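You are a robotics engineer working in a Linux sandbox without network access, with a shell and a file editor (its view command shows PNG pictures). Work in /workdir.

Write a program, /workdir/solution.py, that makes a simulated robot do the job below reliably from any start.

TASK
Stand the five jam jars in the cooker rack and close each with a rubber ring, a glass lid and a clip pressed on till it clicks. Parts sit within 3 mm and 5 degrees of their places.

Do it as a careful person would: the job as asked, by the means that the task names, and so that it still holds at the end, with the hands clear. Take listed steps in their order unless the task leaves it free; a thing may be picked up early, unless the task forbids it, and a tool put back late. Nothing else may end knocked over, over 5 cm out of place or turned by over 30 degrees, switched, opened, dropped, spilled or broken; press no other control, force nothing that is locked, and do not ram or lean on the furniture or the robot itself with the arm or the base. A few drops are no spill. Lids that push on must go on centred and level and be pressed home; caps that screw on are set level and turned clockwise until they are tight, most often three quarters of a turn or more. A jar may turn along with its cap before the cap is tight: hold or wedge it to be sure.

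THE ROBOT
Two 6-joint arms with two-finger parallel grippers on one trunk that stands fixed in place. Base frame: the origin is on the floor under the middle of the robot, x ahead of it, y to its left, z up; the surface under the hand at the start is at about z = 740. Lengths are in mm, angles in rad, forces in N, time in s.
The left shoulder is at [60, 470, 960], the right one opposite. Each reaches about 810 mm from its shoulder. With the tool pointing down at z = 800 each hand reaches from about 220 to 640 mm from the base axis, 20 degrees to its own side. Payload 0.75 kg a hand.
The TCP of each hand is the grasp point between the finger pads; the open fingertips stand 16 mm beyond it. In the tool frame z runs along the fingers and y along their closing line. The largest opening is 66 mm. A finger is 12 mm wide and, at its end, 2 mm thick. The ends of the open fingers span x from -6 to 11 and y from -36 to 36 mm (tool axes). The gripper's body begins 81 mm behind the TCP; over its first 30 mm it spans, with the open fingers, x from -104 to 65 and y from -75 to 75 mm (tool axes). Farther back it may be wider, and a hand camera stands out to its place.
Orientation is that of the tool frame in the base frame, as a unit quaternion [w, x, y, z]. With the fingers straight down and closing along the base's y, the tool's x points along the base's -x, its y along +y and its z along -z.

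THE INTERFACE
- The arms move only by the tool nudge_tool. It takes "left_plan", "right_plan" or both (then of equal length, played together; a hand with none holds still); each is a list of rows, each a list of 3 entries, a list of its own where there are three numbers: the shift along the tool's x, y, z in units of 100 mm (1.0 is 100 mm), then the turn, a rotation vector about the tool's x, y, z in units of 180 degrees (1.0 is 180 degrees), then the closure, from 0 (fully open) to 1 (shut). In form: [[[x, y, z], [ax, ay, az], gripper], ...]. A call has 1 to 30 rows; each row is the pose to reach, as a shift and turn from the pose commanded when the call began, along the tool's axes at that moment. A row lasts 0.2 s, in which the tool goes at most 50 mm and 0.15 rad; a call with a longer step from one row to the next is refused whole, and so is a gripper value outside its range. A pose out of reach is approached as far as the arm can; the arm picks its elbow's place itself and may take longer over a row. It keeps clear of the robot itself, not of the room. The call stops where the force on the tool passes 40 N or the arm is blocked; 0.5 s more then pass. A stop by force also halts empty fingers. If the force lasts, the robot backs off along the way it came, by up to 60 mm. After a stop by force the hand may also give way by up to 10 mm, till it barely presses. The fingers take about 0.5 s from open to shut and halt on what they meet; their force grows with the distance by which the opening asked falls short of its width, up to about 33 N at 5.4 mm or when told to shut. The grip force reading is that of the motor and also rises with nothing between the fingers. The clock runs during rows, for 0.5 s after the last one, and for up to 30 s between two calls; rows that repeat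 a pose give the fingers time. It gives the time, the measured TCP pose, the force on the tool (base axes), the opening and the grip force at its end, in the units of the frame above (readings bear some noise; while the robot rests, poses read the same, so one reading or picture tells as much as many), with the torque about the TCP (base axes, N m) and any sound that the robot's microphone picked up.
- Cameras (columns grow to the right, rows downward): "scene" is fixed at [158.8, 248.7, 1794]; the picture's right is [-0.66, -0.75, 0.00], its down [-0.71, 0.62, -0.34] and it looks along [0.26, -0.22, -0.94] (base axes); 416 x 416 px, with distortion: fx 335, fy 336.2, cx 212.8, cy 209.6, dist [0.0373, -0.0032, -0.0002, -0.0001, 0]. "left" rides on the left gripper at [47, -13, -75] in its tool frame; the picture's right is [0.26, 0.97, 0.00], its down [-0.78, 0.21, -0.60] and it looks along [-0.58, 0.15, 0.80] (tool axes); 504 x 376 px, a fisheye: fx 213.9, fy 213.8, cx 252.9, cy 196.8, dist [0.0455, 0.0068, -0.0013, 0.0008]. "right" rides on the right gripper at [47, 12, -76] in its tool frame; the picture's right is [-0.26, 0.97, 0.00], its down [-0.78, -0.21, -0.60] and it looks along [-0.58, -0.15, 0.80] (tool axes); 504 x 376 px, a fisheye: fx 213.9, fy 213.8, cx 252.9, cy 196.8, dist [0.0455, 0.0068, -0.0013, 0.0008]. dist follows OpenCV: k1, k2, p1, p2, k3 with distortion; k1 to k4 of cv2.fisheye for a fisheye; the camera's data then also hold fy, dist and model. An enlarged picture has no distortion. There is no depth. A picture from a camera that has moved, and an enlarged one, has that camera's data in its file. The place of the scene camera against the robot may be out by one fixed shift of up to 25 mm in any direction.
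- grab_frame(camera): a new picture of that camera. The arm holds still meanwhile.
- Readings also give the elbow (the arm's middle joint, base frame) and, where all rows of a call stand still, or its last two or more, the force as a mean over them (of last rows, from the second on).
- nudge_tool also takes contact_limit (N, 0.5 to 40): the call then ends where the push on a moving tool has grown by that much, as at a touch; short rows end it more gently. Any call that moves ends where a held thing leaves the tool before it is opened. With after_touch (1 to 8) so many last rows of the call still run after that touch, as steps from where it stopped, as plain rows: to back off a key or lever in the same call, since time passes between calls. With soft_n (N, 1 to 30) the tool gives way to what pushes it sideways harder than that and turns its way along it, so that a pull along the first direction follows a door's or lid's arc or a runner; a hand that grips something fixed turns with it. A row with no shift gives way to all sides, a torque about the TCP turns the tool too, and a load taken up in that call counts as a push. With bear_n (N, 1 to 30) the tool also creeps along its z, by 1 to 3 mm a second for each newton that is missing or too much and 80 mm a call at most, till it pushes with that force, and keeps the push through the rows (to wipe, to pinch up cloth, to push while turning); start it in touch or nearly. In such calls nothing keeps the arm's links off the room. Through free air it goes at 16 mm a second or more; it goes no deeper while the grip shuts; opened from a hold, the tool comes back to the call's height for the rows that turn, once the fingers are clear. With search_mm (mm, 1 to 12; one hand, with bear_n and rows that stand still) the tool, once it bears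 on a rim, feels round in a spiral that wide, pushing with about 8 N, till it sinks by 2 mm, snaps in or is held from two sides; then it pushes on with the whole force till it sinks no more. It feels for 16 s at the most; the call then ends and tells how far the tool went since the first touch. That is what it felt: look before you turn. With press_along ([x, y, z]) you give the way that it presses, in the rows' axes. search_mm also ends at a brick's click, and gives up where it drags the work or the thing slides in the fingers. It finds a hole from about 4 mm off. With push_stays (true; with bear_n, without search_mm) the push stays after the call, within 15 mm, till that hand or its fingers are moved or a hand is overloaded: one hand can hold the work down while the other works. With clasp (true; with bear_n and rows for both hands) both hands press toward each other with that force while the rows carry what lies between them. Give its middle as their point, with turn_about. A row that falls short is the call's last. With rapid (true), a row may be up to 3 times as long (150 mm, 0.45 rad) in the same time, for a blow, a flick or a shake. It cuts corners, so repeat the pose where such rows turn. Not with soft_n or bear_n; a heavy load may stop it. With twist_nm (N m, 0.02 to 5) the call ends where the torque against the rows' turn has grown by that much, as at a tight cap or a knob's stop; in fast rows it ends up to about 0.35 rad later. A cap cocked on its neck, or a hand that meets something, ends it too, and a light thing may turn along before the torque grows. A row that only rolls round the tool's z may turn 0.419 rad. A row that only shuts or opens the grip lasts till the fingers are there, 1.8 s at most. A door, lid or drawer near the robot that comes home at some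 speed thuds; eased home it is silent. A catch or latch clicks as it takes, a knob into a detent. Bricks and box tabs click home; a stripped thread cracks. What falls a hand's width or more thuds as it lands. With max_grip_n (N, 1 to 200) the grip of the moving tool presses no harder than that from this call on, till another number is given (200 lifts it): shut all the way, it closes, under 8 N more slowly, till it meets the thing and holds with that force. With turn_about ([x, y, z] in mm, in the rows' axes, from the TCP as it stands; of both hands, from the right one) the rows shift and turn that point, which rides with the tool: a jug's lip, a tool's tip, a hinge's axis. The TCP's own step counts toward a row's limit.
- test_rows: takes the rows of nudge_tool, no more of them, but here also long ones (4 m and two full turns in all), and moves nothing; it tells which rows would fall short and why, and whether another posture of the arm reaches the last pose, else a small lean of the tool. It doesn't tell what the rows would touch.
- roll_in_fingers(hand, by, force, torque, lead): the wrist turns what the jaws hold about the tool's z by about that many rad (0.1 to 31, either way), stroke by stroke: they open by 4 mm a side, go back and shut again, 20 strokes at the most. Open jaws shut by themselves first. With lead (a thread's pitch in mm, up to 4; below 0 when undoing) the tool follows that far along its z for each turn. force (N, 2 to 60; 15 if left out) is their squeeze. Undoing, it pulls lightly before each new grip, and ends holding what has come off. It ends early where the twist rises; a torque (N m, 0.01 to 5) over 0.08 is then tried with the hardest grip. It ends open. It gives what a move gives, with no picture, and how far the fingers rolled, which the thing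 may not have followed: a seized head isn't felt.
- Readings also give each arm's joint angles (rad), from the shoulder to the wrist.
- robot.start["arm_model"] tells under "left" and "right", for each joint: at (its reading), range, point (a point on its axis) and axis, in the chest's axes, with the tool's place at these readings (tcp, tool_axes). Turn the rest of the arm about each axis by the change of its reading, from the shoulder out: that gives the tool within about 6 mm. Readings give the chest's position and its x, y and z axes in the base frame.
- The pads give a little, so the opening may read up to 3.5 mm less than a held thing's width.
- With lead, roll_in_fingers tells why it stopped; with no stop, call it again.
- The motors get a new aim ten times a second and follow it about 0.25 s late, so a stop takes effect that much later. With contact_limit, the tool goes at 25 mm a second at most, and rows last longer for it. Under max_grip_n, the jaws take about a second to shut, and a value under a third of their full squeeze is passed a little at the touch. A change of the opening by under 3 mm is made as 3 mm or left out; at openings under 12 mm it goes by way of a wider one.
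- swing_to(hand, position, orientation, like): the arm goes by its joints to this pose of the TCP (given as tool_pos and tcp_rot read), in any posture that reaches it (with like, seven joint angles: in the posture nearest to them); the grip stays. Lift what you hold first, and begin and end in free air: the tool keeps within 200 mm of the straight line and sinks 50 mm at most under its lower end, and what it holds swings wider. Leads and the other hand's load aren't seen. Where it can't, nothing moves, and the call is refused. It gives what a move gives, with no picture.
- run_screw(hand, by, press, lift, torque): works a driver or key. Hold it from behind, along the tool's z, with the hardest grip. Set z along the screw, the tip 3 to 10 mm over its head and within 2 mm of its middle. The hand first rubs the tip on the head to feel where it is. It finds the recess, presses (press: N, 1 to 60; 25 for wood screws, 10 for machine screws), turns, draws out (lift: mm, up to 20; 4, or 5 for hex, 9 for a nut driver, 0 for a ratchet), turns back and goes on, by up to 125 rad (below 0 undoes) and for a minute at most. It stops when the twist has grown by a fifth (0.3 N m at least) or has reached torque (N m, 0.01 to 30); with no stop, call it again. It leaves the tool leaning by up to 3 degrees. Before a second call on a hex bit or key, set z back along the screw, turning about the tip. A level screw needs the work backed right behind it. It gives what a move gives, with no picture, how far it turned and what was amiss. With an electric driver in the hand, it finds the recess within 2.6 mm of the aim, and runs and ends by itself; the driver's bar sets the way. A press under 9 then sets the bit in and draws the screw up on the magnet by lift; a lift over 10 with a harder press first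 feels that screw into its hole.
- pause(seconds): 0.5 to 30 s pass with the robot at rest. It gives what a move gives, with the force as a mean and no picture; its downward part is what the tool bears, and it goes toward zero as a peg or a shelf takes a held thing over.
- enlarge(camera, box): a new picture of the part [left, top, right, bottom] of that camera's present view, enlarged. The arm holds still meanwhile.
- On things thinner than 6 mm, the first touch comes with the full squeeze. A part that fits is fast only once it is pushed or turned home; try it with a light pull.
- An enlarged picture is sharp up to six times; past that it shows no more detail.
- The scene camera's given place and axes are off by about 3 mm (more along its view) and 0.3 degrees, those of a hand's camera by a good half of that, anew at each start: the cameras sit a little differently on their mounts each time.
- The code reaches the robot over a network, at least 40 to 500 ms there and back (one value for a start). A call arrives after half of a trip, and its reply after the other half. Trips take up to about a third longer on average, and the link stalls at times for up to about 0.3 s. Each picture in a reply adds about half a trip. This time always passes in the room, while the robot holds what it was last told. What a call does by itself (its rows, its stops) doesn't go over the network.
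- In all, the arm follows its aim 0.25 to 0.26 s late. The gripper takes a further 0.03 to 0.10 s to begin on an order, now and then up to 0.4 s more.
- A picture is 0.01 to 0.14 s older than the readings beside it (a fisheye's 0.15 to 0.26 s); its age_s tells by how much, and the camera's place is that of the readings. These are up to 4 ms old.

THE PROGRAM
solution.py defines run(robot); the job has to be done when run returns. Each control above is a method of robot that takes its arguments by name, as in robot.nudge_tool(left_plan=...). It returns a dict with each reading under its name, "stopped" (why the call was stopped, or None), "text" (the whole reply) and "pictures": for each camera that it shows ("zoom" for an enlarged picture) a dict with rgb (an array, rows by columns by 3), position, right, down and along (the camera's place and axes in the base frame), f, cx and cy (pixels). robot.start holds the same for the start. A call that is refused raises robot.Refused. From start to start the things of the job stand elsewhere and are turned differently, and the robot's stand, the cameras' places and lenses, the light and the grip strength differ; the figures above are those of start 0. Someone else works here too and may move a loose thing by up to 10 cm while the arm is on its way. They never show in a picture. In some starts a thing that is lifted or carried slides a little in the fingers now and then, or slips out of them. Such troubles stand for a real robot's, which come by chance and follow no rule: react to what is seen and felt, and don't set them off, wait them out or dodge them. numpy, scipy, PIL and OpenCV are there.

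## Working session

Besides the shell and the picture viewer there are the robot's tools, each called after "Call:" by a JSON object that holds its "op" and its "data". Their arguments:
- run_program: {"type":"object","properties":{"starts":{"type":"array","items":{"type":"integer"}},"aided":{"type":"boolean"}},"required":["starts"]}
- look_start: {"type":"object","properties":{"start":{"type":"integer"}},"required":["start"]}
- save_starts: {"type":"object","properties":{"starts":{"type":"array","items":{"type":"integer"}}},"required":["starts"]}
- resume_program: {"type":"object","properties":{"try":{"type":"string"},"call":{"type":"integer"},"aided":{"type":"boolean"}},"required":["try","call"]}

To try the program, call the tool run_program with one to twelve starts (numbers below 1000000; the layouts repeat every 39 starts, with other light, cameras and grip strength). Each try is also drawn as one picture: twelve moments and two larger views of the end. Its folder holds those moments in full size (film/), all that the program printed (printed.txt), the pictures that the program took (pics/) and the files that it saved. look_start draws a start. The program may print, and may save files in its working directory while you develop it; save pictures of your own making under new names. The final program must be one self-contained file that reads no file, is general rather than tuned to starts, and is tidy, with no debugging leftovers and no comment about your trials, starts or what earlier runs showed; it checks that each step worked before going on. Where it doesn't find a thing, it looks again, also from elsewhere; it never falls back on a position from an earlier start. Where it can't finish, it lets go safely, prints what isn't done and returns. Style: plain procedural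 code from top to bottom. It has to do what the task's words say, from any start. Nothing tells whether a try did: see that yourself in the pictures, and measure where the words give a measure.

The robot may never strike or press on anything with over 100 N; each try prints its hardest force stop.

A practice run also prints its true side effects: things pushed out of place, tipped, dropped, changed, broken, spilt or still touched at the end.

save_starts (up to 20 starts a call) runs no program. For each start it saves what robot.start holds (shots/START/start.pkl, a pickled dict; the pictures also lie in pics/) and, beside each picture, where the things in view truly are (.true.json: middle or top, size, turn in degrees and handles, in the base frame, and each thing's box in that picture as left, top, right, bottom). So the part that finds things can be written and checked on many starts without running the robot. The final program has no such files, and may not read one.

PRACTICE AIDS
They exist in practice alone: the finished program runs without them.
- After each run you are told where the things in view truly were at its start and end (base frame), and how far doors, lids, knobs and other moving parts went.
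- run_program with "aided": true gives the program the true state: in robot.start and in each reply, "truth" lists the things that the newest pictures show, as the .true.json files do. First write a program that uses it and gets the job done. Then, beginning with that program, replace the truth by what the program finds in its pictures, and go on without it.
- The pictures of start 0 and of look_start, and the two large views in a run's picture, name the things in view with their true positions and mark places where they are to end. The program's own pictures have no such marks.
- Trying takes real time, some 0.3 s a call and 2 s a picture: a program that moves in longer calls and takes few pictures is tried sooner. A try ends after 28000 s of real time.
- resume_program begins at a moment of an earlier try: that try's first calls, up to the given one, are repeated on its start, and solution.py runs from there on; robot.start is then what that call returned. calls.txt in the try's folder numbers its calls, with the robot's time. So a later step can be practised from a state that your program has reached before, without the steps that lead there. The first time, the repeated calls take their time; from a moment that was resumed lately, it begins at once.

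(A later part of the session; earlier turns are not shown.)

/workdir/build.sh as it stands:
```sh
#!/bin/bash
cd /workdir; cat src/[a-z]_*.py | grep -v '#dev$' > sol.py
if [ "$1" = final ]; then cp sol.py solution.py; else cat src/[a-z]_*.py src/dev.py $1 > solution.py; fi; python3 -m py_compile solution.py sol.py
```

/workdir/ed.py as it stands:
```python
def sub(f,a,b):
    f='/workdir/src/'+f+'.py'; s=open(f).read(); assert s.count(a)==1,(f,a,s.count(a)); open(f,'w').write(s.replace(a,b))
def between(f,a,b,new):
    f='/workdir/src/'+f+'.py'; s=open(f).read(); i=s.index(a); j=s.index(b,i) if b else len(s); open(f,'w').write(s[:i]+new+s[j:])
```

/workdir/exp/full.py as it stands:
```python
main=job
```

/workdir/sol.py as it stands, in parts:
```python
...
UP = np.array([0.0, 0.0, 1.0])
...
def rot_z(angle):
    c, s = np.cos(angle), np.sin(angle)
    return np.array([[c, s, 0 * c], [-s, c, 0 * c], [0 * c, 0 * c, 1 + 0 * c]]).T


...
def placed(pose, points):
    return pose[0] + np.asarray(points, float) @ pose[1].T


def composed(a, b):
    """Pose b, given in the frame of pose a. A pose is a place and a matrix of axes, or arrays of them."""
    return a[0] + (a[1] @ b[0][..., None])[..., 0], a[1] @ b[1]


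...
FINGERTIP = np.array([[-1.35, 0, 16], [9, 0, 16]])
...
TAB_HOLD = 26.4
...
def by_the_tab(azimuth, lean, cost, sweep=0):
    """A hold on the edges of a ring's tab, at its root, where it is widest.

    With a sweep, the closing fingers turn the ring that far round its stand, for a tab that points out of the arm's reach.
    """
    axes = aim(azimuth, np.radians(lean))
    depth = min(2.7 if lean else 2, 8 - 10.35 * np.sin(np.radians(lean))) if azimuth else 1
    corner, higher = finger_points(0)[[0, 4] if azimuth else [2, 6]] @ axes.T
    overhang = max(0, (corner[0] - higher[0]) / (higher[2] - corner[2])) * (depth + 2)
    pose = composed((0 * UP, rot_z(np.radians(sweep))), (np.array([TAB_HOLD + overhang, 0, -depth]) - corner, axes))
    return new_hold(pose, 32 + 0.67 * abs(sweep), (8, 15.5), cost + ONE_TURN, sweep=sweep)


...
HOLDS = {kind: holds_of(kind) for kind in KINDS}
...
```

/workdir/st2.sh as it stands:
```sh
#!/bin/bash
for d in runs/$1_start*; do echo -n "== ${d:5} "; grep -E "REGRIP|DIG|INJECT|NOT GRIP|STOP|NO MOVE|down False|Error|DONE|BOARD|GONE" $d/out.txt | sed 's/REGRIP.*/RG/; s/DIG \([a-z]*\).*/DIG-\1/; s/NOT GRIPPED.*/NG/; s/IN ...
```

View /workdir/v/a.png

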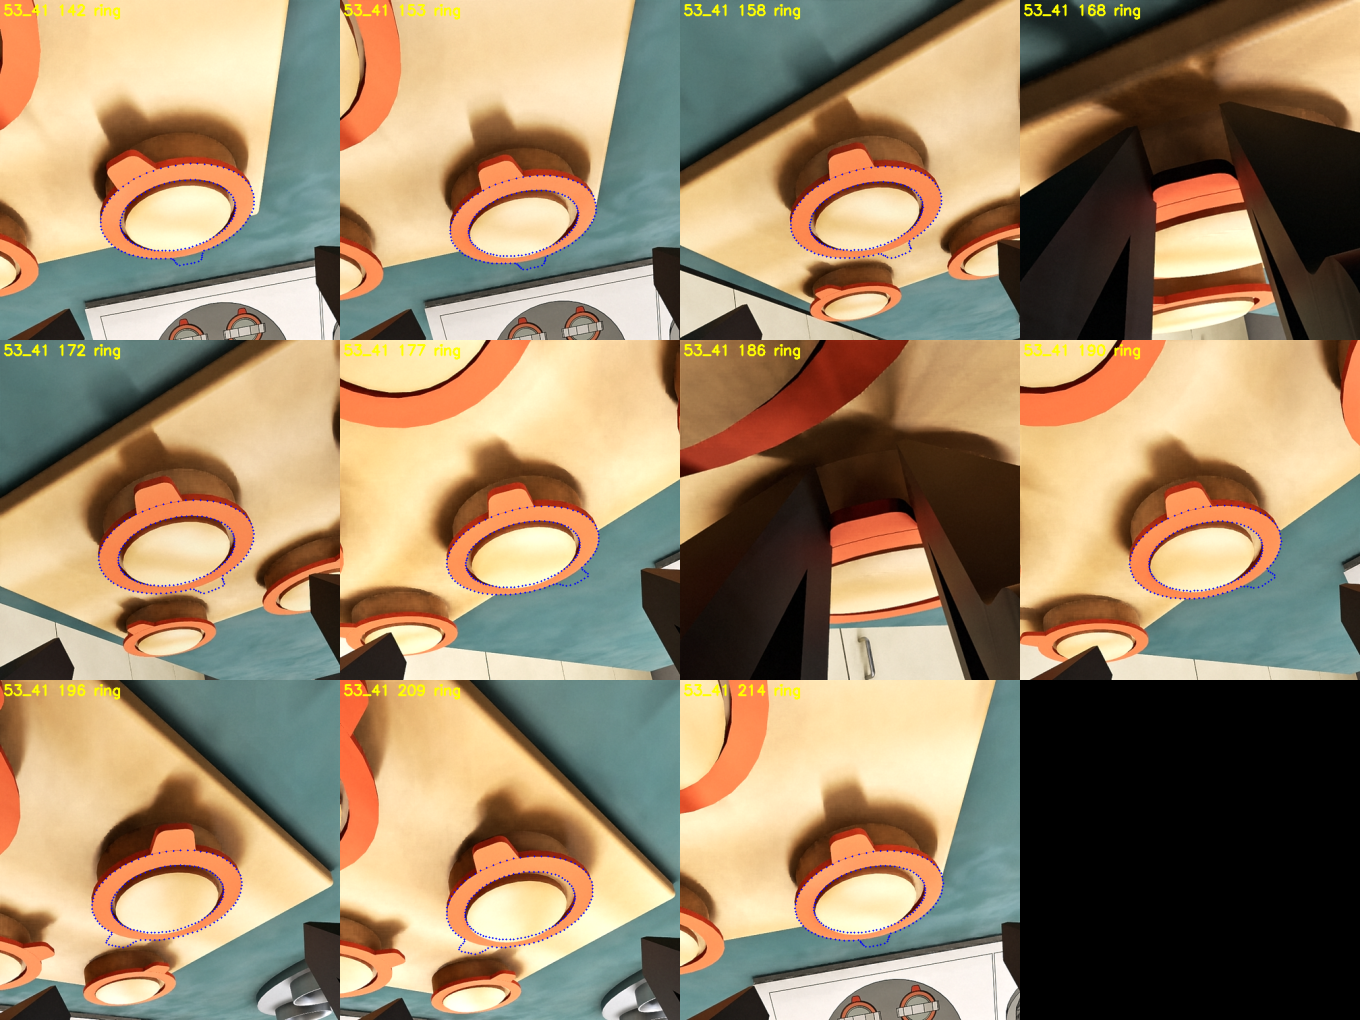

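```bash
cd /workdir && python3 - <<'E'
from ed import *
sub('e_plan','''    depth = min(2.7 if lean else 2, 8 - 10.35 * np.sin(np.radians(lean))) if azimuth else 1
''','''    depth = min(2.7 if lean else 2, 9.7 - 10.35 * np.sin(np.radians(lean))) if azimuth else 1
''')
sub('e_plan','''    overhang = max(0, (corner[0] - higher[0]) / (higher[2] - corner[2])) * (depth + 2)
    pose = composed((0 * UP, rot_z(np.radians(sweep))), (np.array([TAB_HOLD + overhang, 0, -depth]) - corner, axes))''','''    clear_of_rim = max(0, (corner[0] - higher[0]) / (higher[2] - corner[2]) * (depth + 2), (lean - 20) / 25)
    pose = composed((0 * UP, rot_z(np.radians(sweep))), (np.array([TAB_HOLD + clear_of_rim, 0, -depth]) - corner, axes))''')
E
./build.sh exp/full.py; python3 - <<'E'
import sys; sys.path.insert(0,'/workdir')
from sol import *
for h in HOLDS['ring'][:15]: print(round(np.degrees(np.arcsin(-h['pose'][1][2,0]))),round(h['gap']),h['sweep'],placed(h['pose'],FINGERTIP).round(1).tolist())
E
```

```text
8 32 0 [[27.4, 0.0, -2.7], [37.6, -0.0, -4.1]]
20 32 0 [[26.4, 0.0, -2.7], [36.1, -0.0, -6.2]]
32 32 0 [[26.9, 0.0, -2.7], [35.7, -0.0, -8.2]]
43 32 0 [[27.3, 0.0, -2.6], [34.9, -0.0, -9.7]]
53 32 0 [[27.7, 0.0, -1.4], [33.9, -0.0, -9.7]]
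0 32 0 [[27.8, 0.0, -2.0], [38.2, -0.0, -2.0]]
8 32 0 [[37.4, 0.0, 0.4], [27.1, 0.0, -1.0]]
20 32 0 [[37.6, 0.0, 2.5], [27.8, 0.0, -1.0]]
32 32 0 [[37.5, 0.0, 4.5], [28.7, 0.0, -1.0]]
43 42 -15 [[26.4, -7.1, -2.6], [33.7, -9.0, -9.7]]
43 42 15 [[26.4, 7.1, -2.6], [33.7, 9.0, -9.7]]
43 49 -25 [[24.8, -11.5, -2.6], [31.6, -14.7, -9.7]]
43 49 25 [[24.8, 11.5, -2.6], [31.6, 14.7, -9.7]]
53 51 -28 [[24.5, -13.0, -1.4], [30.0, -15.9, -9.7]]
53 51 28 [[24.5, 13.0, -1.4], [30.0, 15.9, -9.7]]
```

Call:
{"op": "run_program", "data": {"starts": [218,87,81,40,43,44,46,49,50,52]}}

```text
start 218: the program ran to its end; ended at 2388 s after 1681 calls; force stops 0; side effects: none; picture: runs/054_start218/film.png
truly, at the start (base frame, mm): cooker rack middle [486.0, 139.0, 761.0], turned 0.0 degrees; jam jar middle [369.0, 453.0, 773.0], turned 76.0 degrees; rubber ring middle [648.0, -71.0, 761.0], turned -74.0 degrees; glass lid middle [462.0, -23.0, 745.0], turned -89.0 degrees; jam jar middle [379.0, 344.0, 773.0], turned -37.0 degrees; rubber ring middle [642.0, -153.0, 761.0], turned -129.0 degrees; glass lid middle [474.0, -156.0, 745.0], turned -88.0 degrees; jam jar middle [622.0, 344.0, 773.0], turned 19.0 degrees; rubber ring middle [635.0, -241.0, 761.0], turned -89.0 degrees; glass lid middle [457.0, -277.0, 745.0], turned -61.0 degrees; jam jar middle [622.0, 452.0, 773.0], turned 112.0 degrees; rubber ring middle [567.0, -109.0, 761.0], turned -54.0 degrees; glass lid middle [376.0, -83.0, 745.0], turned -93.0 degrees; jam jar middle [492.0, 564.0, 773.0], turned 147.0 degrees; rubber ring middle [560.0, -191.0, 761.0], turned -109.0 degrees; glass lid middle [397.0, -181.0, 745.0], turned -97.0 degrees
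truly, at the end (base frame, mm): cooker rack middle [486.0, 139.0, 761.0], turned 0.0 degrees; jam jar middle [414.0, 162.0, 781.0], turned -129.0 degrees; rubber ring middle [411.0, 158.0, 809.0], turned -44.0 degrees; glass lid middle [526.0, 185.0, 776.0], turned -128.0 degrees; jam jar middle [488.0, 216.0, 781.0], turned -114.0 degrees; rubber ring middle [529.0, 73.0, 809.0], turned -20.0 degrees; glass lid middle [488.0, 216.0, 816.0], turned 52.0 degrees; jam jar middle [559.0, 161.0, 781.0], turned -28.0 degrees; rubber ring middle [440.0, 76.0, 809.0], turned 138.0 degrees; glass lid middle [415.0, 162.0, 816.0], turned -121.0 degrees; jam jar middle [531.0, 77.0, 781.0], turned 79.0 degrees; rubber ring middle [487.0, 220.0, 809.0], turned -166.0 degrees; glass lid middle [559.0, 160.0, 816.0], turned -93.0 degrees; jam jar middle [444.0, 79.0, 781.0], turned 95.0 degrees; rubber ring middle [560.0, 164.0, 809.0], turned 170.0 degrees; glass lid middle [443.0, 79.0, 816.0], turned -171.0 degrees
Not done: the place near x 522, y 84 lacks its lid, clip.

start 87: the program ran to its end; ended at 1598 s after 909 calls; force stops 0; side effects: none; picture: runs/054_start87/film.png
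truly, at the start (base frame, mm): cooker rack middle [473.0, 123.0, 761.0], turned -89.0 degrees; jam jar middle [298.0, 482.0, 773.0], turned -42.0 degrees; rubber ring middle [605.0, -88.0, 761.0], turned -72.0 degrees; glass lid middle [306.0, 86.0, 745.0], turned -27.0 degrees; jam jar middle [600.0, 374.0, 773.0], turned -87.0 degrees; rubber ring middle [603.0, -170.0, 761.0], turned -127.0 degrees; glass lid middle [404.0, -85.0, 745.0], turned 95.0 degrees; jam jar middle [361.0, 392.0, 773.0], turned 18.0 degrees; rubber ring middle [599.0, -258.0, 761.0], turned -87.0 degrees; glass lid middle [429.0, -268.0, 745.0], turned -102.0 degrees; jam jar middle [408.0, 484.0, 773.0], turned 131.0 degrees; rubber ring middle [526.0, -129.0, 761.0], turned -52.0 degrees; glass lid middle [316.0, -66.0, 745.0], turned 3.0 degrees; jam jar middle [442.0, 326.0, 773.0], turned -88.0 degrees; rubber ring middle [522.0, -211.0, 761.0], turned -107.0 degrees; glass lid middle [338.0, -284.0, 745.0], turned 93.0 degrees
truly, at the end (base frame, mm): cooker rack middle [473.0, 123.0, 761.0], turned -89.0 degrees; jam jar middle [411.0, 166.0, 781.0], turned -59.0 degrees; rubber ring middle [409.0, 163.0, 809.0], turned -32.0 degrees; glass lid middle [550.0, 121.0, 816.0], turned -102.0 degrees; jam jar middle [498.0, 53.0, 781.0], turned -179.0 degrees; rubber ring middle [412.0, 76.0, 809.0], turned -34.0 degrees; glass lid middle [411.0, 167.0, 816.0], turned -149.0 degrees; jam jar middle [414.0, 79.0, 781.0], turned -117.0 degrees; rubber ring middle [497.0, 50.0, 809.0], turned -32.0 degrees; glass lid middle [498.0, 53.0, 816.0], turned 167.0 degrees; jam jar middle [497.0, 195.0, 781.0], turned -4.0 degrees; rubber ring middle [547.0, 124.0, 809.0], turned -141.0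 degrees; glass lid middle [498.0, 194.0, 816.0], turned 48.0 degrees; jam jar middle [549.0, 121.0, 781.0], turned -96.0 degrees; rubber ring middle [500.0, 198.0, 809.0], turned 147.0 degrees; glass lid middle [414.0, 79.0, 816.0], turned -12.0 degrees

start 81: the program ran to its end; ended at 1367 s after 872 calls; force stops 0; side effects: none; picture: runs/054_start81/film.png
truly, at the start (base frame, mm): cooker rack middle [556.0, 98.0, 761.0], turned -106.0 degrees; jam jar middle [786.0, 409.0, 773.0], turned -129.0 degrees; rubber ring middle [643.0, -162.0, 761.0], turned -70.0 degrees; glass lid middle [463.0, -112.0, 745.0], turned -94.0 degrees; jam jar middle [626.0, 313.0, 773.0], turned -119.0 degrees; rubber ring middle [644.0, -244.0, 761.0], turned -125.0 degrees; glass lid middle [445.0, -209.0, 745.0], turned -86.0 degrees; jam jar middle [517.0, 352.0, 773.0], turned -72.0 degrees; rubber ring middle [644.0, -333.0, 761.0], turned -85.0 degrees; glass lid middle [381.0, -349.0, 745.0], turned -156.0 degrees; jam jar middle [655.0, 420.0, 773.0], turned 164.0 degrees; rubber ring middle [565.0, -206.0, 761.0], turned -50.0 degrees; glass lid middle [361.0, 1.0, 745.0], turned -152.0 degrees; jam jar middle [325.0, 260.0, 773.0], turned 141.0 degrees; rubber ring middle [565.0, -289.0, 761.0], turned -105.0 degrees; glass lid middle [364.0, -161.0, 745.0], turned 100.0 degrees
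truly, at the end (base frame, mm): cooker rack middle [556.0, 98.0, 761.0], turned -106.0 degrees; jam jar middle [510.0, 155.0, 781.0], turned -169.0 degrees; rubber ring middle [626.0, 77.0, 809.0], turned -104.0 degrees; glass lid middle [511.0, 155.0, 816.0], turned -2.0 degrees; jam jar middle [561.0, 20.0, 781.0], turned -164.0 degrees; rubber ring middle [557.0, 18.0, 809.0], turned -61.0 degrees; glass lid middle [561.0, 20.0, 816.0], turned 20.0 degrees; jam jar middle [630.0, 76.0, 781.0], turned -178.0 degrees; rubber ring middle [508.0, 158.0, 809.0], turned -132.0 degrees; glass lid middle [488.0, 73.0, 816.0], turned -38.0 degrees; jam jar middle [600.0, 160.0, 781.0], turned 119.0 degrees; rubber ring middle [485.0, 70.0, 809.0], turned -49.0 degrees; glass lid middle [601.0, 159.0, 816.0], turned -135.0 degrees; jam jar middle [487.0, 72.0, 781.0], turned 60.0 degrees; rubber ring middle [600.0, 164.0, 809.0], turned -165.0 degrees; glass lid middle [631.0, 76.0, 816.0], turned 115.0 degrees

start 40: the program ran to its end; ended at 1390 s after 860 calls; force stops 0; side effects: none; picture: runs/054_start40/film.png
truly, at the start (base frame, mm): cooker rack middle [514.0, -61.0, 761.0], turned 180.0 degrees; jam jar middle [466.0, 303.0, 773.0], turned 131.0 degrees; rubber ring middle [587.0, -242.0, 761.0], turned -66.0 degrees; glass lid middle [377.0, -224.0, 745.0], turned -100.0 degrees; jam jar middle [553.0, 202.0, 773.0], turned -1.0 degrees; rubber ring middle [593.0, -324.0, 761.0], turned -121.0 degrees; glass lid middle [428.0, -300.0, 745.0], turned -90.0 degrees; jam jar middle [538.0, 426.0, 773.0], turned 166.0 degrees; rubber ring middle [599.0, -413.0, 761.0], turned -81.0 degrees; glass lid middle [400.0, -421.0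, 745.0], turned -74.0 degrees; jam jar middle [324.0, 123.0, 773.0], turned 61.0 degrees; rubber ring middle [512.0, -292.0, 761.0], turned -46.0 degrees; glass lid middle [271.0, -198.0, 745.0], turned 56.0 degrees; jam jar middle [368.0, 249.0, 773.0], turned 90.0 degrees; rubber ring middle [517.0, -374.0, 761.0], turned -101.0 degrees; glass lid middle [311.0, -433.0, 745.0], turned -8.0 degrees
truly, at the end (base frame, mm): cooker rack middle [514.0, -61.0, 761.0], turned 180.0 degrees; jam jar middle [444.0, -84.0, 781.0], turned -20.0 degrees; rubber ring middle [559.0, -3.0, 809.0], turned -55.0 degrees; glass lid middle [562.0, 1.0, 816.0], turned 156.0 degrees; jam jar middle [516.0, -135.0, 781.0], turned -16.0 degrees; rubber ring middle [586.0, -87.0, 809.0], turned -43.0 degrees; glass lid middle [472.0, 0.0, 816.0], turned 0.0 degrees; jam jar middle [472.0, -1.0, 781.0], turned 89.0 degrees; rubber ring middle [440.0, -85.0, 809.0], turned -73.0 degrees; glass lid middle [516.0, -135.0, 816.0], turned -178.0 degrees; jam jar middle [588.0, -84.0, 781.0], turned 30.0 degrees; rubber ring middle [516.0, -139.0, 809.0], turned 1.0 degrees; glass lid middle [589.0, -84.0, 816.0], turned -65.0 degrees; jam jar middle [562.0, 0.0, 781.0], turned -31.0 degrees; rubber ring middle [471.0, -4.0, 809.0], turned -18.0 degrees; glass lid middle [444.0, -85.0, 816.0], turned -113.0 degrees

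start 43: the program ran to its end; ended at 1262 s after 888 calls; force stops 0; side effects: none; picture: runs/054_start43/film.png
truly, at the start (base frame, mm): cooker rack middle [421.0, -34.0, 761.0], turned -91.0 degrees; jam jar middle [532.0, 322.0, 773.0], turned -83.0 degrees; rubber ring middle [547.0, -236.0, 761.0], turned -78.0 degrees; glass lid middle [337.0, -213.0, 745.0], turned -17.0 degrees; jam jar middle [377.0, 153.0, 773.0], turned 150.0 degrees; rubber ring middle [535.0, -318.0, 761.0], turned -133.0 degrees; glass lid middle [340.0, -374.0, 745.0], turned 145.0 degrees; jam jar middle [707.0, 208.0, 773.0], turned -93.0 degrees; rubber ring middle [522.0, -405.0, 761.0], turned -93.0 degrees; glass lid middle [244.0, -325.0, 745.0], turned 100.0 degrees; jam jar middle [446.0, 311.0, 773.0], turned 64.0 degrees; rubber ring middle [463.0, -269.0, 761.0], turned -58.0 degrees; glass lid middle [231.0, -50.0, 745.0], turned -28.0 degrees; jam jar middle [648.0, 327.0, 773.0], turned -87.0 degrees; rubber ring middle [450.0, -350.0, 761.0], turned -113.0 degrees; glass lid middle [254.0, -176.0, 745.0], turned -9.0 degrees
truly, at the end (base frame, mm): cooker rack middle [421.0, -34.0, 761.0], turned -91.0 degrees; jam jar middle [361.0, -79.0, 781.0], turned -158.0 degrees; rubber ring middle [495.0, -39.0, 809.0], turned -24.0 degrees; glass lid middle [363.0, 11.0, 816.0], turned 58.0 degrees; jam jar middle [496.0, -36.0, 781.0], turned 15.0 degrees; rubber ring middle [444.0, 33.0, 809.0], turned -45.0 degrees; glass lid middle [496.0, -36.0, 816.0], turned -49.0 degrees; jam jar middle [363.0, 11.0, 781.0], turned 162.0 degrees; rubber ring middle [357.0, -80.0, 809.0], turned -73.0 degrees; glass lid middle [361.0, -79.0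, 816.0], turned -95.0 degrees; jam jar middle [447.0, 36.0, 781.0], turned -26.0 degrees; rubber ring middle [448.0, -109.0, 809.0], turned 50.0 degrees; glass lid middle [447.0, 36.0, 816.0], turned 152.0 degrees; jam jar middle [445.0, -106.0, 781.0], turned -177.0 degrees; rubber ring middle [359.0, 11.0, 809.0], turned -76.0 degrees; glass lid middle [445.0, -106.0, 816.0], turned -159.0 degrees

start 44: the program ran to its end; ended at 1297 s after 857 calls; force stops 0; side effects: none; picture: runs/054_start44/film.png
truly, at the start (base frame, mm): cooker rack middle [492.0, -68.0, 761.0], turned -94.0 degrees; jam jar middle [526.0, 172.0, 773.0], turned 116.0 degrees; rubber ring middle [594.0, -294.0, 761.0], turned -70.0 degrees; glass lid middle [428.0, -264.0, 745.0], turned -90.0 degrees; jam jar middle [698.0, 369.0, 773.0], turned -19.0 degrees; rubber ring middle [594.0, -377.0, 761.0], turned -125.0 degrees; glass lid middle [306.0, -128.0, 745.0], turned 84.0 degrees; jam jar middle [689.0, 156.0, 773.0], turned 17.0 degrees; rubber ring middle [593.0, -465.0, 761.0], turned -85.0 degrees; glass lid middle [412.0, -454.0, 745.0], turned 58.0 degrees; jam jar middle [386.0, 336.0, 773.0], turned 22.0 degrees; rubber ring middle [515.0, -338.0, 761.0], turned -50.0 degrees; glass lid middle [323.0, -273.0, 745.0], turned -101.0 degrees; jam jar middle [560.0, 296.0, 773.0], turned 77.0 degrees; rubber ring middle [514.0, -421.0, 761.0], turned -105.0 degrees; glass lid middle [407.0, -363.0, 745.0], turned -74.0 degrees
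truly, at the end (base frame, mm): cooker rack middle [492.0, -68.0, 761.0], turned -94.0 degrees; jam jar middle [511.0, -140.0, 781.0], turned 58.0 degrees; rubber ring middle [522.0, -3.0, 809.0], turned -32.0 degrees; glass lid middle [436.0, -17.0, 816.0], turned 59.0 degrees; jam jar middle [429.0, -108.0, 781.0], turned -67.0 degrees; rubber ring middle [564.0, -75.0, 809.0], turned -92.0 degrees; glass lid middle [524.0, 1.0, 816.0], turned 100.0 degrees; jam jar middle [436.0, -17.0, 781.0], turned 30.0 degrees; rubber ring middle [426.0, -108.0, 809.0], turned -89.0 degrees; glass lid middle [511.0, -139.0, 816.0], turned -169.0 degrees; jam jar middle [523.0, 1.0, 781.0], turned 106.0 degrees; rubber ring middle [510.0, -143.0, 809.0], turned -8.0 degrees; glass lid middle [430.0, -108.0, 816.0], turned 6.0 degrees; jam jar middle [569.0, -75.0, 781.0], turned 2.0 degrees; rubber ring middle [432.0, -17.0, 809.0], turned -91.0 degrees; glass lid middle [568.0, -75.0, 816.0], turned 62.0 degrees

start 46: the program ran to its end; ended at 1298 s after 874 calls; force stops 0; side effects: none; picture: runs/054_start46/film.png
truly, at the start (base frame, mm): cooker rack middle [484.0, 69.0, 761.0], turned -91.0 degrees; jam jar middle [487.0, 504.0, 773.0], turned -136.0 degrees; rubber ring middle [590.0, -125.0, 761.0], turned -71.0 degrees; glass lid middle [352.0, -337.0, 745.0], turned 89.0 degrees; jam jar middle [579.0, 509.0, 773.0], turned -7.0 degrees; rubber ring middle [590.0, -207.0, 761.0], turned -126.0 degrees; glass lid middle [407.0, -181.0, 745.0], turned 5.0 degrees; jam jar middle [519.0, 273.0, 773.0], turned -53.0 degrees; rubber ring middle [589.0, -296.0, 761.0], turned -86.0 degrees; glass lid middle [428.0, -286.0, 745.0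], turned -90.0 degrees; jam jar middle [379.0, 371.0, 773.0], turned 74.0 degrees; rubber ring middle [512.0, -168.0, 761.0], turned -51.0 degrees; glass lid middle [319.0, -111.0, 745.0], turned 104.0 degrees; jam jar middle [786.0, 411.0, 773.0], turned -175.0 degrees; rubber ring middle [510.0, -251.0, 761.0], turned -106.0 degrees; glass lid middle [316.0, -241.0, 745.0], turned -41.0 degrees
truly, at the end (base frame, mm): cooker rack middle [484.0, 69.0, 761.0], turned -91.0 degrees; jam jar middle [424.0, 25.0, 781.0], turned -110.0 degrees; rubber ring middle [511.0, 145.0, 809.0], turned 179.0 degrees; glass lid middle [425.0, 26.0, 816.0], turned -16.0 degrees; jam jar middle [563.0, 67.0, 781.0], turned -36.0 degrees; rubber ring middle [421.0, 110.0, 809.0], turned -46.0 degrees; glass lid middle [563.0, 66.0, 816.0], turned 130.0 degrees; jam jar middle [507.0, -3.0, 781.0], turned -23.0 degrees; rubber ring middle [506.0, -6.0, 809.0], turned -31.0 degrees; glass lid middle [507.0, -3.0, 816.0], turned 150.0 degrees; jam jar middle [511.0, 140.0, 781.0], turned 149.0 degrees; rubber ring middle [422.0, 22.0, 809.0], turned -37.0 degrees; glass lid middle [511.0, 141.0, 816.0], turned 149.0 degrees; jam jar middle [424.0, 113.0, 781.0], turned 52.0 degrees; rubber ring middle [559.0, 64.0, 809.0], turned -46.0 degrees; glass lid middle [424.0, 113.0, 816.0], turned -131.0 degrees

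start 49: the program ran to its end; ended at 1322 s after 779 calls; force stops 0; side effects: none; picture: runs/054_start49/film.png
truly, at the start (base frame, mm): cooker rack middle [498.0, 17.0, 761.0], turned -87.0 degrees; jam jar middle [670.0, 394.0, 773.0], turned 12.0 degrees; rubber ring middle [599.0, -179.0, 761.0], turned -66.0 degrees; glass lid middle [418.0, -164.0, 745.0], turned -80.0 degrees; jam jar middle [518.0, 404.0, 773.0], turned 88.0 degrees; rubber ring middle [605.0, -261.0, 761.0], turned -121.0 degrees; glass lid middle [427.0, -282.0, 745.0], turned -114.0 degrees; jam jar middle [489.0, 289.0, 773.0], turned 101.0 degrees; rubber ring middle [611.0, -349.0, 761.0], turned -81.0 degrees; glass lid middle [322.0, -379.0, 745.0], turned 159.0 degrees; jam jar middle [532.0, 484.0, 773.0], turned -82.0 degrees; rubber ring middle [524.0, -228.0, 761.0], turned -46.0 degrees; glass lid middle [310.0, -84.0, 745.0], turned -17.0 degrees; jam jar middle [309.0, 337.0, 773.0], turned 170.0 degrees; rubber ring middle [529.0, -310.0, 761.0], turned -101.0 degrees; glass lid middle [325.0, -231.0, 745.0], turned -115.0 degrees
truly, at the end (base frame, mm): cooker rack middle [498.0, 16.0, 761.0], turned -87.0 degrees; jam jar middle [575.0, 20.0, 781.0], turned -48.0 degrees; rubber ring middle [432.0, 56.0, 809.0], turned -75.0 degrees; glass lid middle [437.0, 57.0, 816.0], turned -3.0 degrees; jam jar middle [441.0, -33.0, 781.0], turned -3.0 degrees; rubber ring middle [517.0, 86.0, 809.0], turned -47.0 degrees; glass lid middle [575.0, 20.0, 816.0], turned 5.0 degrees; jam jar middle [527.0, -56.0, 781.0], turned -33.0 degrees; rubber ring middle [526.0, -60.0, 809.0], turned -16.0 degrees; glass lid middle [442.0, -33.0, 816.0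], turned -66.0 degrees; jam jar middle [519.0, 89.0, 781.0], turned -157.0 degrees; rubber ring middle [438.0, -35.0, 809.0], turned -61.0 degrees; glass lid middle [520.0, 89.0, 816.0], turned 29.0 degrees; jam jar middle [436.0, 57.0, 781.0], turned -84.0 degrees; rubber ring middle [572.0, 18.0, 809.0], turned -64.0 degrees; glass lid middle [527.0, -56.0, 816.0], turned 140.0 degrees

start 50: the program ran to its end; ended at 1513 s after 824 calls; force stops 0; side effects: none; picture: runs/054_start50/film.png
truly, at the start (base frame, mm): cooker rack middle [540.0, -2.0, 761.0], turned -88.0 degrees; jam jar middle [583.0, 411.0, 773.0], turned 17.0 degrees; rubber ring middle [615.0, -186.0, 761.0], turned -69.0 degrees; glass lid middle [353.0, -9.0, 745.0], turned 65.0 degrees; jam jar middle [582.0, 309.0, 773.0], turned -19.0 degrees; rubber ring middle [617.0, -268.0, 761.0], turned -124.0 degrees; glass lid middle [433.0, -176.0, 745.0], turned -94.0 degrees; jam jar middle [622.0, 192.0, 773.0], turned 131.0 degrees; rubber ring middle [617.0, -357.0, 761.0], turned -84.0 degrees; glass lid middle [338.0, -227.0, 745.0], turned -62.0 degrees; jam jar middle [482.0, 429.0, 773.0], turned -25.0 degrees; rubber ring middle [537.0, -231.0, 761.0], turned -49.0 degrees; glass lid middle [374.0, -361.0, 745.0], turned -59.0 degrees; jam jar middle [417.0, 264.0, 773.0], turned 117.0 degrees; rubber ring middle [538.0, -314.0, 761.0], turned -104.0 degrees; glass lid middle [288.0, -104.0, 745.0], turned 77.0 degrees
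truly, at the end (base frame, mm): cooker rack middle [540.0, -2.0, 761.0], turned -88.0 degrees; jam jar middle [568.0, -72.0, 781.0], turned -30.0 degrees; rubber ring middle [475.0, 38.0, 809.0], turned -61.0 degrees; glass lid middle [564.0, 69.0, 816.0], turned 81.0 degrees; jam jar middle [481.0, -49.0, 781.0], turned -90.0 degrees; rubber ring middle [615.0, -2.0, 809.0], turned -63.0 degrees; glass lid middle [480.0, 40.0, 816.0], turned -167.0 degrees; jam jar middle [563.0, 69.0, 781.0], turned 160.0 degrees; glass lid middle [568.0, -72.0, 816.0], turned -167.0 degrees; jam jar middle [479.0, 40.0, 781.0], turned -100.0 degrees; rubber ring middle [568.0, -76.0, 809.0], turned -2.0 degrees; glass lid middle [481.0, -49.0, 816.0], turned -134.0 degrees; jam jar middle [618.0, 0.0, 781.0], turned -18.0 degrees; rubber ring middle [561.0, 65.0, 809.0], turned -19.0 degrees; glass lid middle [618.0, 0.0, 816.0], turned 136.0 degrees; jar clip middle [481.0, -49.0, 815.0], turned 87.0 degrees

start 52: the program ran to its end; ended at 3279 s after 2201 calls; force stops 1, the hardest at 40 N; side effects: none; picture: runs/054_start52/film.png
truly, at the start (base frame, mm): cooker rack middle [482.0, -7.0, 761.0], turned -96.0 degrees; jam jar middle [705.0, 312.0, 773.0], turned 156.0 degrees; rubber ring middle [599.0, -239.0, 761.0], turned -67.0 degrees; glass lid middle [304.0, -138.0, 745.0], turned 165.0 degrees; jam jar middle [285.0, 318.0, 773.0], turned 20.0 degrees; rubber ring middle [603.0, -321.0, 761.0], turned -122.0 degrees; glass lid middle [411.0, -245.0, 745.0], turned -52.0 degrees; jam jar middle [613.0, 405.0, 773.0], turned -18.0 degrees; rubber ring middle [606.0, -410.0, 761.0], turned -82.0 degrees; glass lid middle [407.0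, -384.0, 745.0], turned 54.0 degrees; jam jar middle [376.0, 310.0, 773.0], turned 19.0 degrees; rubber ring middle [522.0, -287.0, 761.0], turned -47.0 degrees; glass lid middle [308.0, 69.0, 745.0], turned 90.0 degrees; jam jar middle [529.0, 194.0, 773.0], turned -83.0 degrees; rubber ring middle [526.0, -369.0, 761.0], turned -102.0 degrees; glass lid middle [308.0, -268.0, 745.0], turned 86.0 degrees
truly, at the end (base frame, mm): 
EXC
```

```bash
cd /workdir; ./st2.sh 054 | grep -v '^$' | cut -c1-420; for s in 218 52; do echo == $s; grep -E "MOVE|NOT GRIP|PUT FAIL|STOP|DIG|GONE|BOARD|kept" runs/054_start$s/out.txt | sed -E 's/ +/ /g; s/\[ /[/g' | cut -c1-110 | awk '{n=substr($1,2)+0} n>270' | head -70; done
```

```text
== 054_start218 203:SLIP 605:NG 753:SLIP 753:DF 875:SLIP 1330:SLIP 1445:NM-lid 1681:DONE [4, 4, 4, 2, 4] 
== 054_start40 237:DF 338:DF 439:DF 776:NG 858:DONE [4, 4, 4, 4, 4] 
== 054_start43 288:SLIP 888:DONE [4, 4, 4, 4, 4] 
== 054_start44 857:DONE [4, 4, 4, 4, 4] 
== 054_start46 498:SLIP 874:DONE [4, 4, 4, 4, 4] 
== 054_start49 779:DONE [4, 4, 4, 4, 4] 
== 054_start50 237:NG 821:DONE [4, 4, 4, 4, 4] 
== 054_start52 297:SLIP 326:SLIP 356:NG 444:NG 474:NG 499:NG 531:NG 709:SLIP 725:DIG-ring 806:SLIP 833:SLIP 929:SLIP 943:DIG-ring 1177:GONE 1206:DIG-ring 1249:DIG-ring 1290:SLIP 1455:SLIP 1455:DF 1543:NG 1655:SLIP 1720:SLIP 1761:SLIP 1828:DF 2133:FORCE     if NCALL[0]>CAP[0]: raise RuntimeError('cap') RuntimeError: cap 2201:DONE [1, 4, 4, 4, 4] 
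== 054_start81 871:DONE [4, 4, 4, 4, 4] 
== 054_start87 187:DF 702:SLIP 908:DONE [4, 4, 4, 4, 4] 
== 218
[281] MOVE jar left 20 66 0.26 [382.2 356.4 740. ] -> [482.8 224.1 748. ] seat
[307] MOVE jar left 20 66 0.39 [377.7 465. 740. ] -> [408.7 174.2 748. ] seat
[334] kept state
[334] MOVE ring right 20 32 3.98 [543.9 -185.5 760. ] -> [434.1 87.2 808. ] seat
[364] MOVE ring left 20 32 0.62 [434.6 88.6 808.4] -> [554.8 166.9 808. ] seat
[394] MOVE ring right 20 32 3.86 [554.1 -100.5 760. ] -> [434.1 87.2 808. ] seat
[423] MOVE ring left 20 32 0.35 [435.5 90.6 808.7] -> [485.2 223.3 808. ] seat
[451] MOVE ring right 32 32 2.62 [615.6 -237.4 760. ] -> [524.8 84.4 808. ] seat
[482] MOVE ring right 32 32 2.25 [523.4 82.2 811.1] -> [524.8 84.4 808. ] seat
[510] MOVE ring right 32 32 2.26 [523.3 82.2 811. ] -> [524.8 84.4 808. ] seat
[537] MOVE ring right 43 32 2.02 [525.2 84.3 810.9] -> [524.8 84.4 808. ] seat
[564] MOVE ring right 43 32 2.32 [523.7 79.5 812. ] -> [524.8 84.4 808. ] seat
[593] MOVE ring right 43 32 3.07 [523.9 80.8 811.8] -> [524.8 84.4 808. ] seat
[605] NOT GRIPPED [1.3 2.7 3.6] F [-3.7 -2.7 2.1]
[623] MOVE ring left 8 17 17.32 [485.2 128.3 747.7] -> [590. 400. 746.] relay
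[647] MOVE ring right 43 32 4.35 [637.4 -67.4 760. ] -> [524.8 84.4 808. ] seat
[678] MOVE ring right 43 32 3.82 [521.4 82.7 811.8] -> [524.8 84.4 808. ] seat
[705] MOVE ring right 32 32 1.93 [522. 81.2 812.3] -> [408.2 172.8 808. ] seat
[733] MOVE ring left 20 32 2.24 [591.4 400.6 740.6] -> [434.1 87.2 808. ] seat
[753] STOP stopped in row 3 (left hand): the held thing left the tool; the commanded pose is now the measured 
[753] PUT FAILED 0.0
[771] MOVE ring left 8 17 10.96 [476.5 166.3 750.5] -> [590. 400. 746.] relay
[779] MOVE ring left 8 17 12.86 [476.7 166. 755. ] -> [470. 360. 746.] relay
[808] MOVE ring left 0 32 2.6 [469.2 359.4 740.4] -> [434.1 87.2 808. ] seat
[834] MOVE lid left 32 66 0.56 [360.7 -68.2 740. ] -> [555.6 166.8 810. ] seat
[859] MOVE lid left 20 66 2.68 [448.3 -11. 740. ] -> [485.2 223.7 810. ] seat
[875] STOP stopped in row 4 (left hand): the held thing left the tool; the commanded pose is now the measured 
[875] PUT FAILED 0.0
[1107] MOVE lid right 20 66 3.34 [454.9 -144.6 740. ] -> [330. 0. 740.] relay
[1130] MOVE lid left 20 66 0.12 [330.6 -0.4 741. ] -> [485.2 223.7 810. ] seat
[1155] MOVE lid right 43 66 2.06 [432.6 -264.7 740. ] -> [407.6 171.5 810. ] seat
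[1183] MOVE lid right 32 66 0.73 [377. -166.4 740. ] -> [434.3 90.1 810. ] seat
[1211] MOVE clip left -40 66 1.86 [451. 498. 740.8] -> [554.9 159.3 821.4] seat
[1252] MOVE clip left 20 17 4.12 [647.2 562.2 740. ] -> [350. 460. 740.] relay
[1279] MOVE clip left -40 66 0.5 [352.3 459.6 740.4] -> [482.4 218.6 821.4] seat
[1314] MOVE clip left 20 17 4.39 [527.4 474.7 740. ] -> [350. 460. 740.] relay
[1330] STOP stopped (left hand): the held thing left the tool; the commanded pose is now the measured one
[1330] PUT FAILED 0.0
[1342] MOVE clip left -40 66 0.69 [357. 510.5 740.6] -> [440.3 94.2 821.4] seat
[1375] MOVE clip left -40 66 1.16 [535.1 309. 740. ] -> [414.4 174.6 821.4] seat
[1413] MOVE ring right 43 49 6.79 [626. -153.1 760. ] -> [524.8 84.4 808. ] seat
[1445] NO MOVE lid []
[1681] kept end
== 52
[279] kept state
[279] MOVE ring right 32 32 2.44 [622.9 -323.1 760. ] -> [521.2 59.8 808. ] seat
[297] STOP stopped (right hand): the held thing left the tool; the commanded pose is now the measured one
[297] PUT FAILED 0.0
[311] MOVE ring right 32 32 3.35 [547.9 -371.5 760. ] -> [521.2 59.8 808. ] seat
[326] STOP stopped (right hand): the held thing left the tool; the commanded pose is now the measured one
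[326] PUT FAILED 0.0
[345] MOVE ring left 0 32 3.87 [538. 149. 739.7] -> [521.2 59.8 808. ] seat
[356] NOT GRIPPED [4.2 -2.2 4.8] F [6.2 -3.8 -2.5]
[374] MOVE ring right 8 32 4.14 [616.8 -237.3 760. ] -> [427.9 -52.6 808. ] seat
[401] MOVE ring left 43 32 2.26 [427.1 -52.9 808.1] -> [521.2 59.8 808. ] seat
[432] MOVE ring left 20 32 1.62 [524. 63.8 812.4] -> [521.2 59.8 808. ] seat
[444] NOT GRIPPED [-1. -0.2 -3. ] F [1. -0.4 2.9]
[462] MOVE ring left 43 32 2.7 [523.2 63.2 812.6] -> [521.2 59.8 808. ] seat
[474] NOT GRIPPED [3.4 -1.7 5. ] F [-2.9 0.5 1.5]
[483] MOVE ring left 8 32 2.48 [523.4 62.8 812.1] -> [521.2 59.8 808. ] seat
[499] NOT GRIPPED [-0.4 0. -2.9] F [-2.2 1. 1.2]
[517] MOVE ring left 43 49 4.83 [523.8 62.4 812.1] -> [521.2 59.8 808. ] seat
[531] NOT GRIPPED [0.4 -0.1 -3.8] F [-5.4 2.1 1.2]
[549] MOVE ring left 43 42 4.37 [521.5 57. 806.5] -> [569.2 -16.5 808. ] seat
[579] MOVE ring left 20 32 3.45 [569.6 -13.1 812.1] -> [569.2 -16.5 808. ] seat
[607] MOVE ring right 20 32 0.68 [629.5 -408.9 760. ] -> [435.1 36.1 808. ] seat
[637] MOVE ring right 8 32 0.71 [541.5 -286.2 760. ] -> [511.5 -84.1 808. ] seat
[666] MOVE ring left 0 32 7.24 [537.3 149.1 740.8] -> [521.2 59.8 808. ] seat
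[694] MOVE ring left 20 32 0.36 [521.7 58.7 807.7] -> [427.9 -52.6 808. ] seat
[709] STOP stopped (left hand): the held thing left the tool; the commanded pose is now the measured one
[709] PUT FAILED 0.0
[725] DIG ring [504.5 -16.1 744.8] {'place': array([512.6, -84.1, 748. ]), 'done': 2, 'tab': np.float64(-1.848
[725] MOVE ring right 20 32 3.52 [512.6 -84.1 808. ] -> [427.9 -52.6 808. ] seat
[733] MOVE ring right 20 32 3.84 [512.8 -84.4 807.9] -> [427.9 -52.6 808. ] seat
[741] MOVE ring right 20 32 3.51 [512.3 -84. 808.4] -> [427.9 -52.6 808. ] seat
[766] MOVE jar right 20 66 3.35 [512.6 -84.1 748. ] -> [330. -20. 740.] relay
[791] MOVE ring right 48 17 17.82 [504.5 -16.1 744.8] -> [410. -160. 746.] relay
[806] STOP stopped in row 6 (right hand): the held thing left the tool; the commanded pose is now the measured
[806] PUT FAILED 0.0
[822] MOVE ring right 43 17 17.11 [505.8 -17.1 747.2] -> [410. -160. 746.] relay
[833] STOP stopped in row 6 (right hand): the held thing left the tool; the commanded pose is now the measured
[833] PUT FAILED 0.0
[849] MOVE ring right 43 17 16.61 [505.7 -18.7 746.5] -> [410. -160. 746.] relay
[874] MOVE jar right 20 66 0.17 [330.8 -17.5 740. ] -> [512.6 -84.1 748. ] seat
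[889] MOVE jar right 20 66 0.22 [320. -76.9 740.1] -> [512.6 -84.1 748. ] seat
[916] MOVE ring right 20 32 0.27 [428.3 -51.2 808.2] -> [511.9 -84.1 808. ] seat
[929] STOP stopped in row 4 (right hand): the held thing left the tool; the commanded pose is now the measured
[929] PUT FAILED 0.0
[943] DIG ring [511.9 -3.3 748.3] {'place': array([521.2, 59.8, 748. ]), 'done': 1, 'tab': 0.0, 'tries': 9, 'r
[943] MOVE jar left 20 66 3.27 [521.2 59.8 748. ] -> [610. 520. 740.] relay
[967] MOVE ring left 32 17 14.3 [511.9 -3.3 748.3] -> [590. 340. 746.] relay
[991] MOVE jar left 20 66 0.14 [608. 520. 739.9] -> [521.2 59.8 748. ] seat
[1017] MOVE ring left 20 32 2.61 [587.6 335.8 740.4] -> [521.3 59.7 808. ] seat
[1049] MOVE ring right 0 32 3.25 [408.5 -160.2 739.9] -> [511.9 -84.1 808. ] seat
[1077] MOVE ring right 32 17 8.57 [700.7 -217.5 741.4] -> [410. -160. 746.] relay
[1102] MOVE ring right 8 32 4.82 [411.1 -160. 740. ] -> [427.9 -52.6 808. ] seat
[1130] kept state
[1130] MOVE lid left 20 66 0.29 [315.2 61.4 740. ] -> [520.4 61.3 810. ] seat
[1156] MOVE lid right 32 66 0.75 [425. -389.5 740. ] -> [570.5 -17.1 810. ] seat
[1177] GONE
[1177] PUT FAILED 54.5
[1194] MOVE ring left 32 32 2.48 [570.5 -17.1 808. ] -> [570.5 -17.1 808. ] seat
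[1206] DIG ring [548. 1.5 785.7] {'place': array([570.5, -17.1, 748. ]), 'done': 1, 'tab': np.float64(2.399817
[1206] MOVE jar left 32 66 9.95 [570.5 -17.1 748. ] -> [610. 440. 740.] relay
[1249] DIG ring [533.9 11.7 762.5] {'place': array([519.1, 61.6, 748. ]), 'done': 3, 'tab': np.float64(-1.2838
[1249] MOVE lid left 20 66 3.4 [519.1 61.6 810. ] -> [570. 280. 740.] relay
[1275] MOVE ring left 20 32 7.84 [519.1 61.6 808. ] -> [330. 0. 746.] relay
[1290] STOP stopped in row 4 (left hand): the held thing left the tool; the commanded pose is now the measured
[1290] PUT FAILED 0.0
[1306] MOVE ring left 20 32 7.88 [516.5 55.1 807.6] -> [330. 0. 746.] relay
[1331] MOVE jar left 20 66 3.36 [519.1 61.6 748. ] -> [530. 200. 740.] relay
[1355] MOVE ring left 20 17 8.8 [533.9 11.7 762.5] -> [550. 500. 746.] relay
[1379] MOVE jar left 43 66 1.48 [531.8 199.3 740. ] -> [570.5 -17.1 748. ] seat
[1404] MOVE jar left 20 66 0.16 [610.3 438.2 740.3] -> [519.1 61.6 748. ] seat
```

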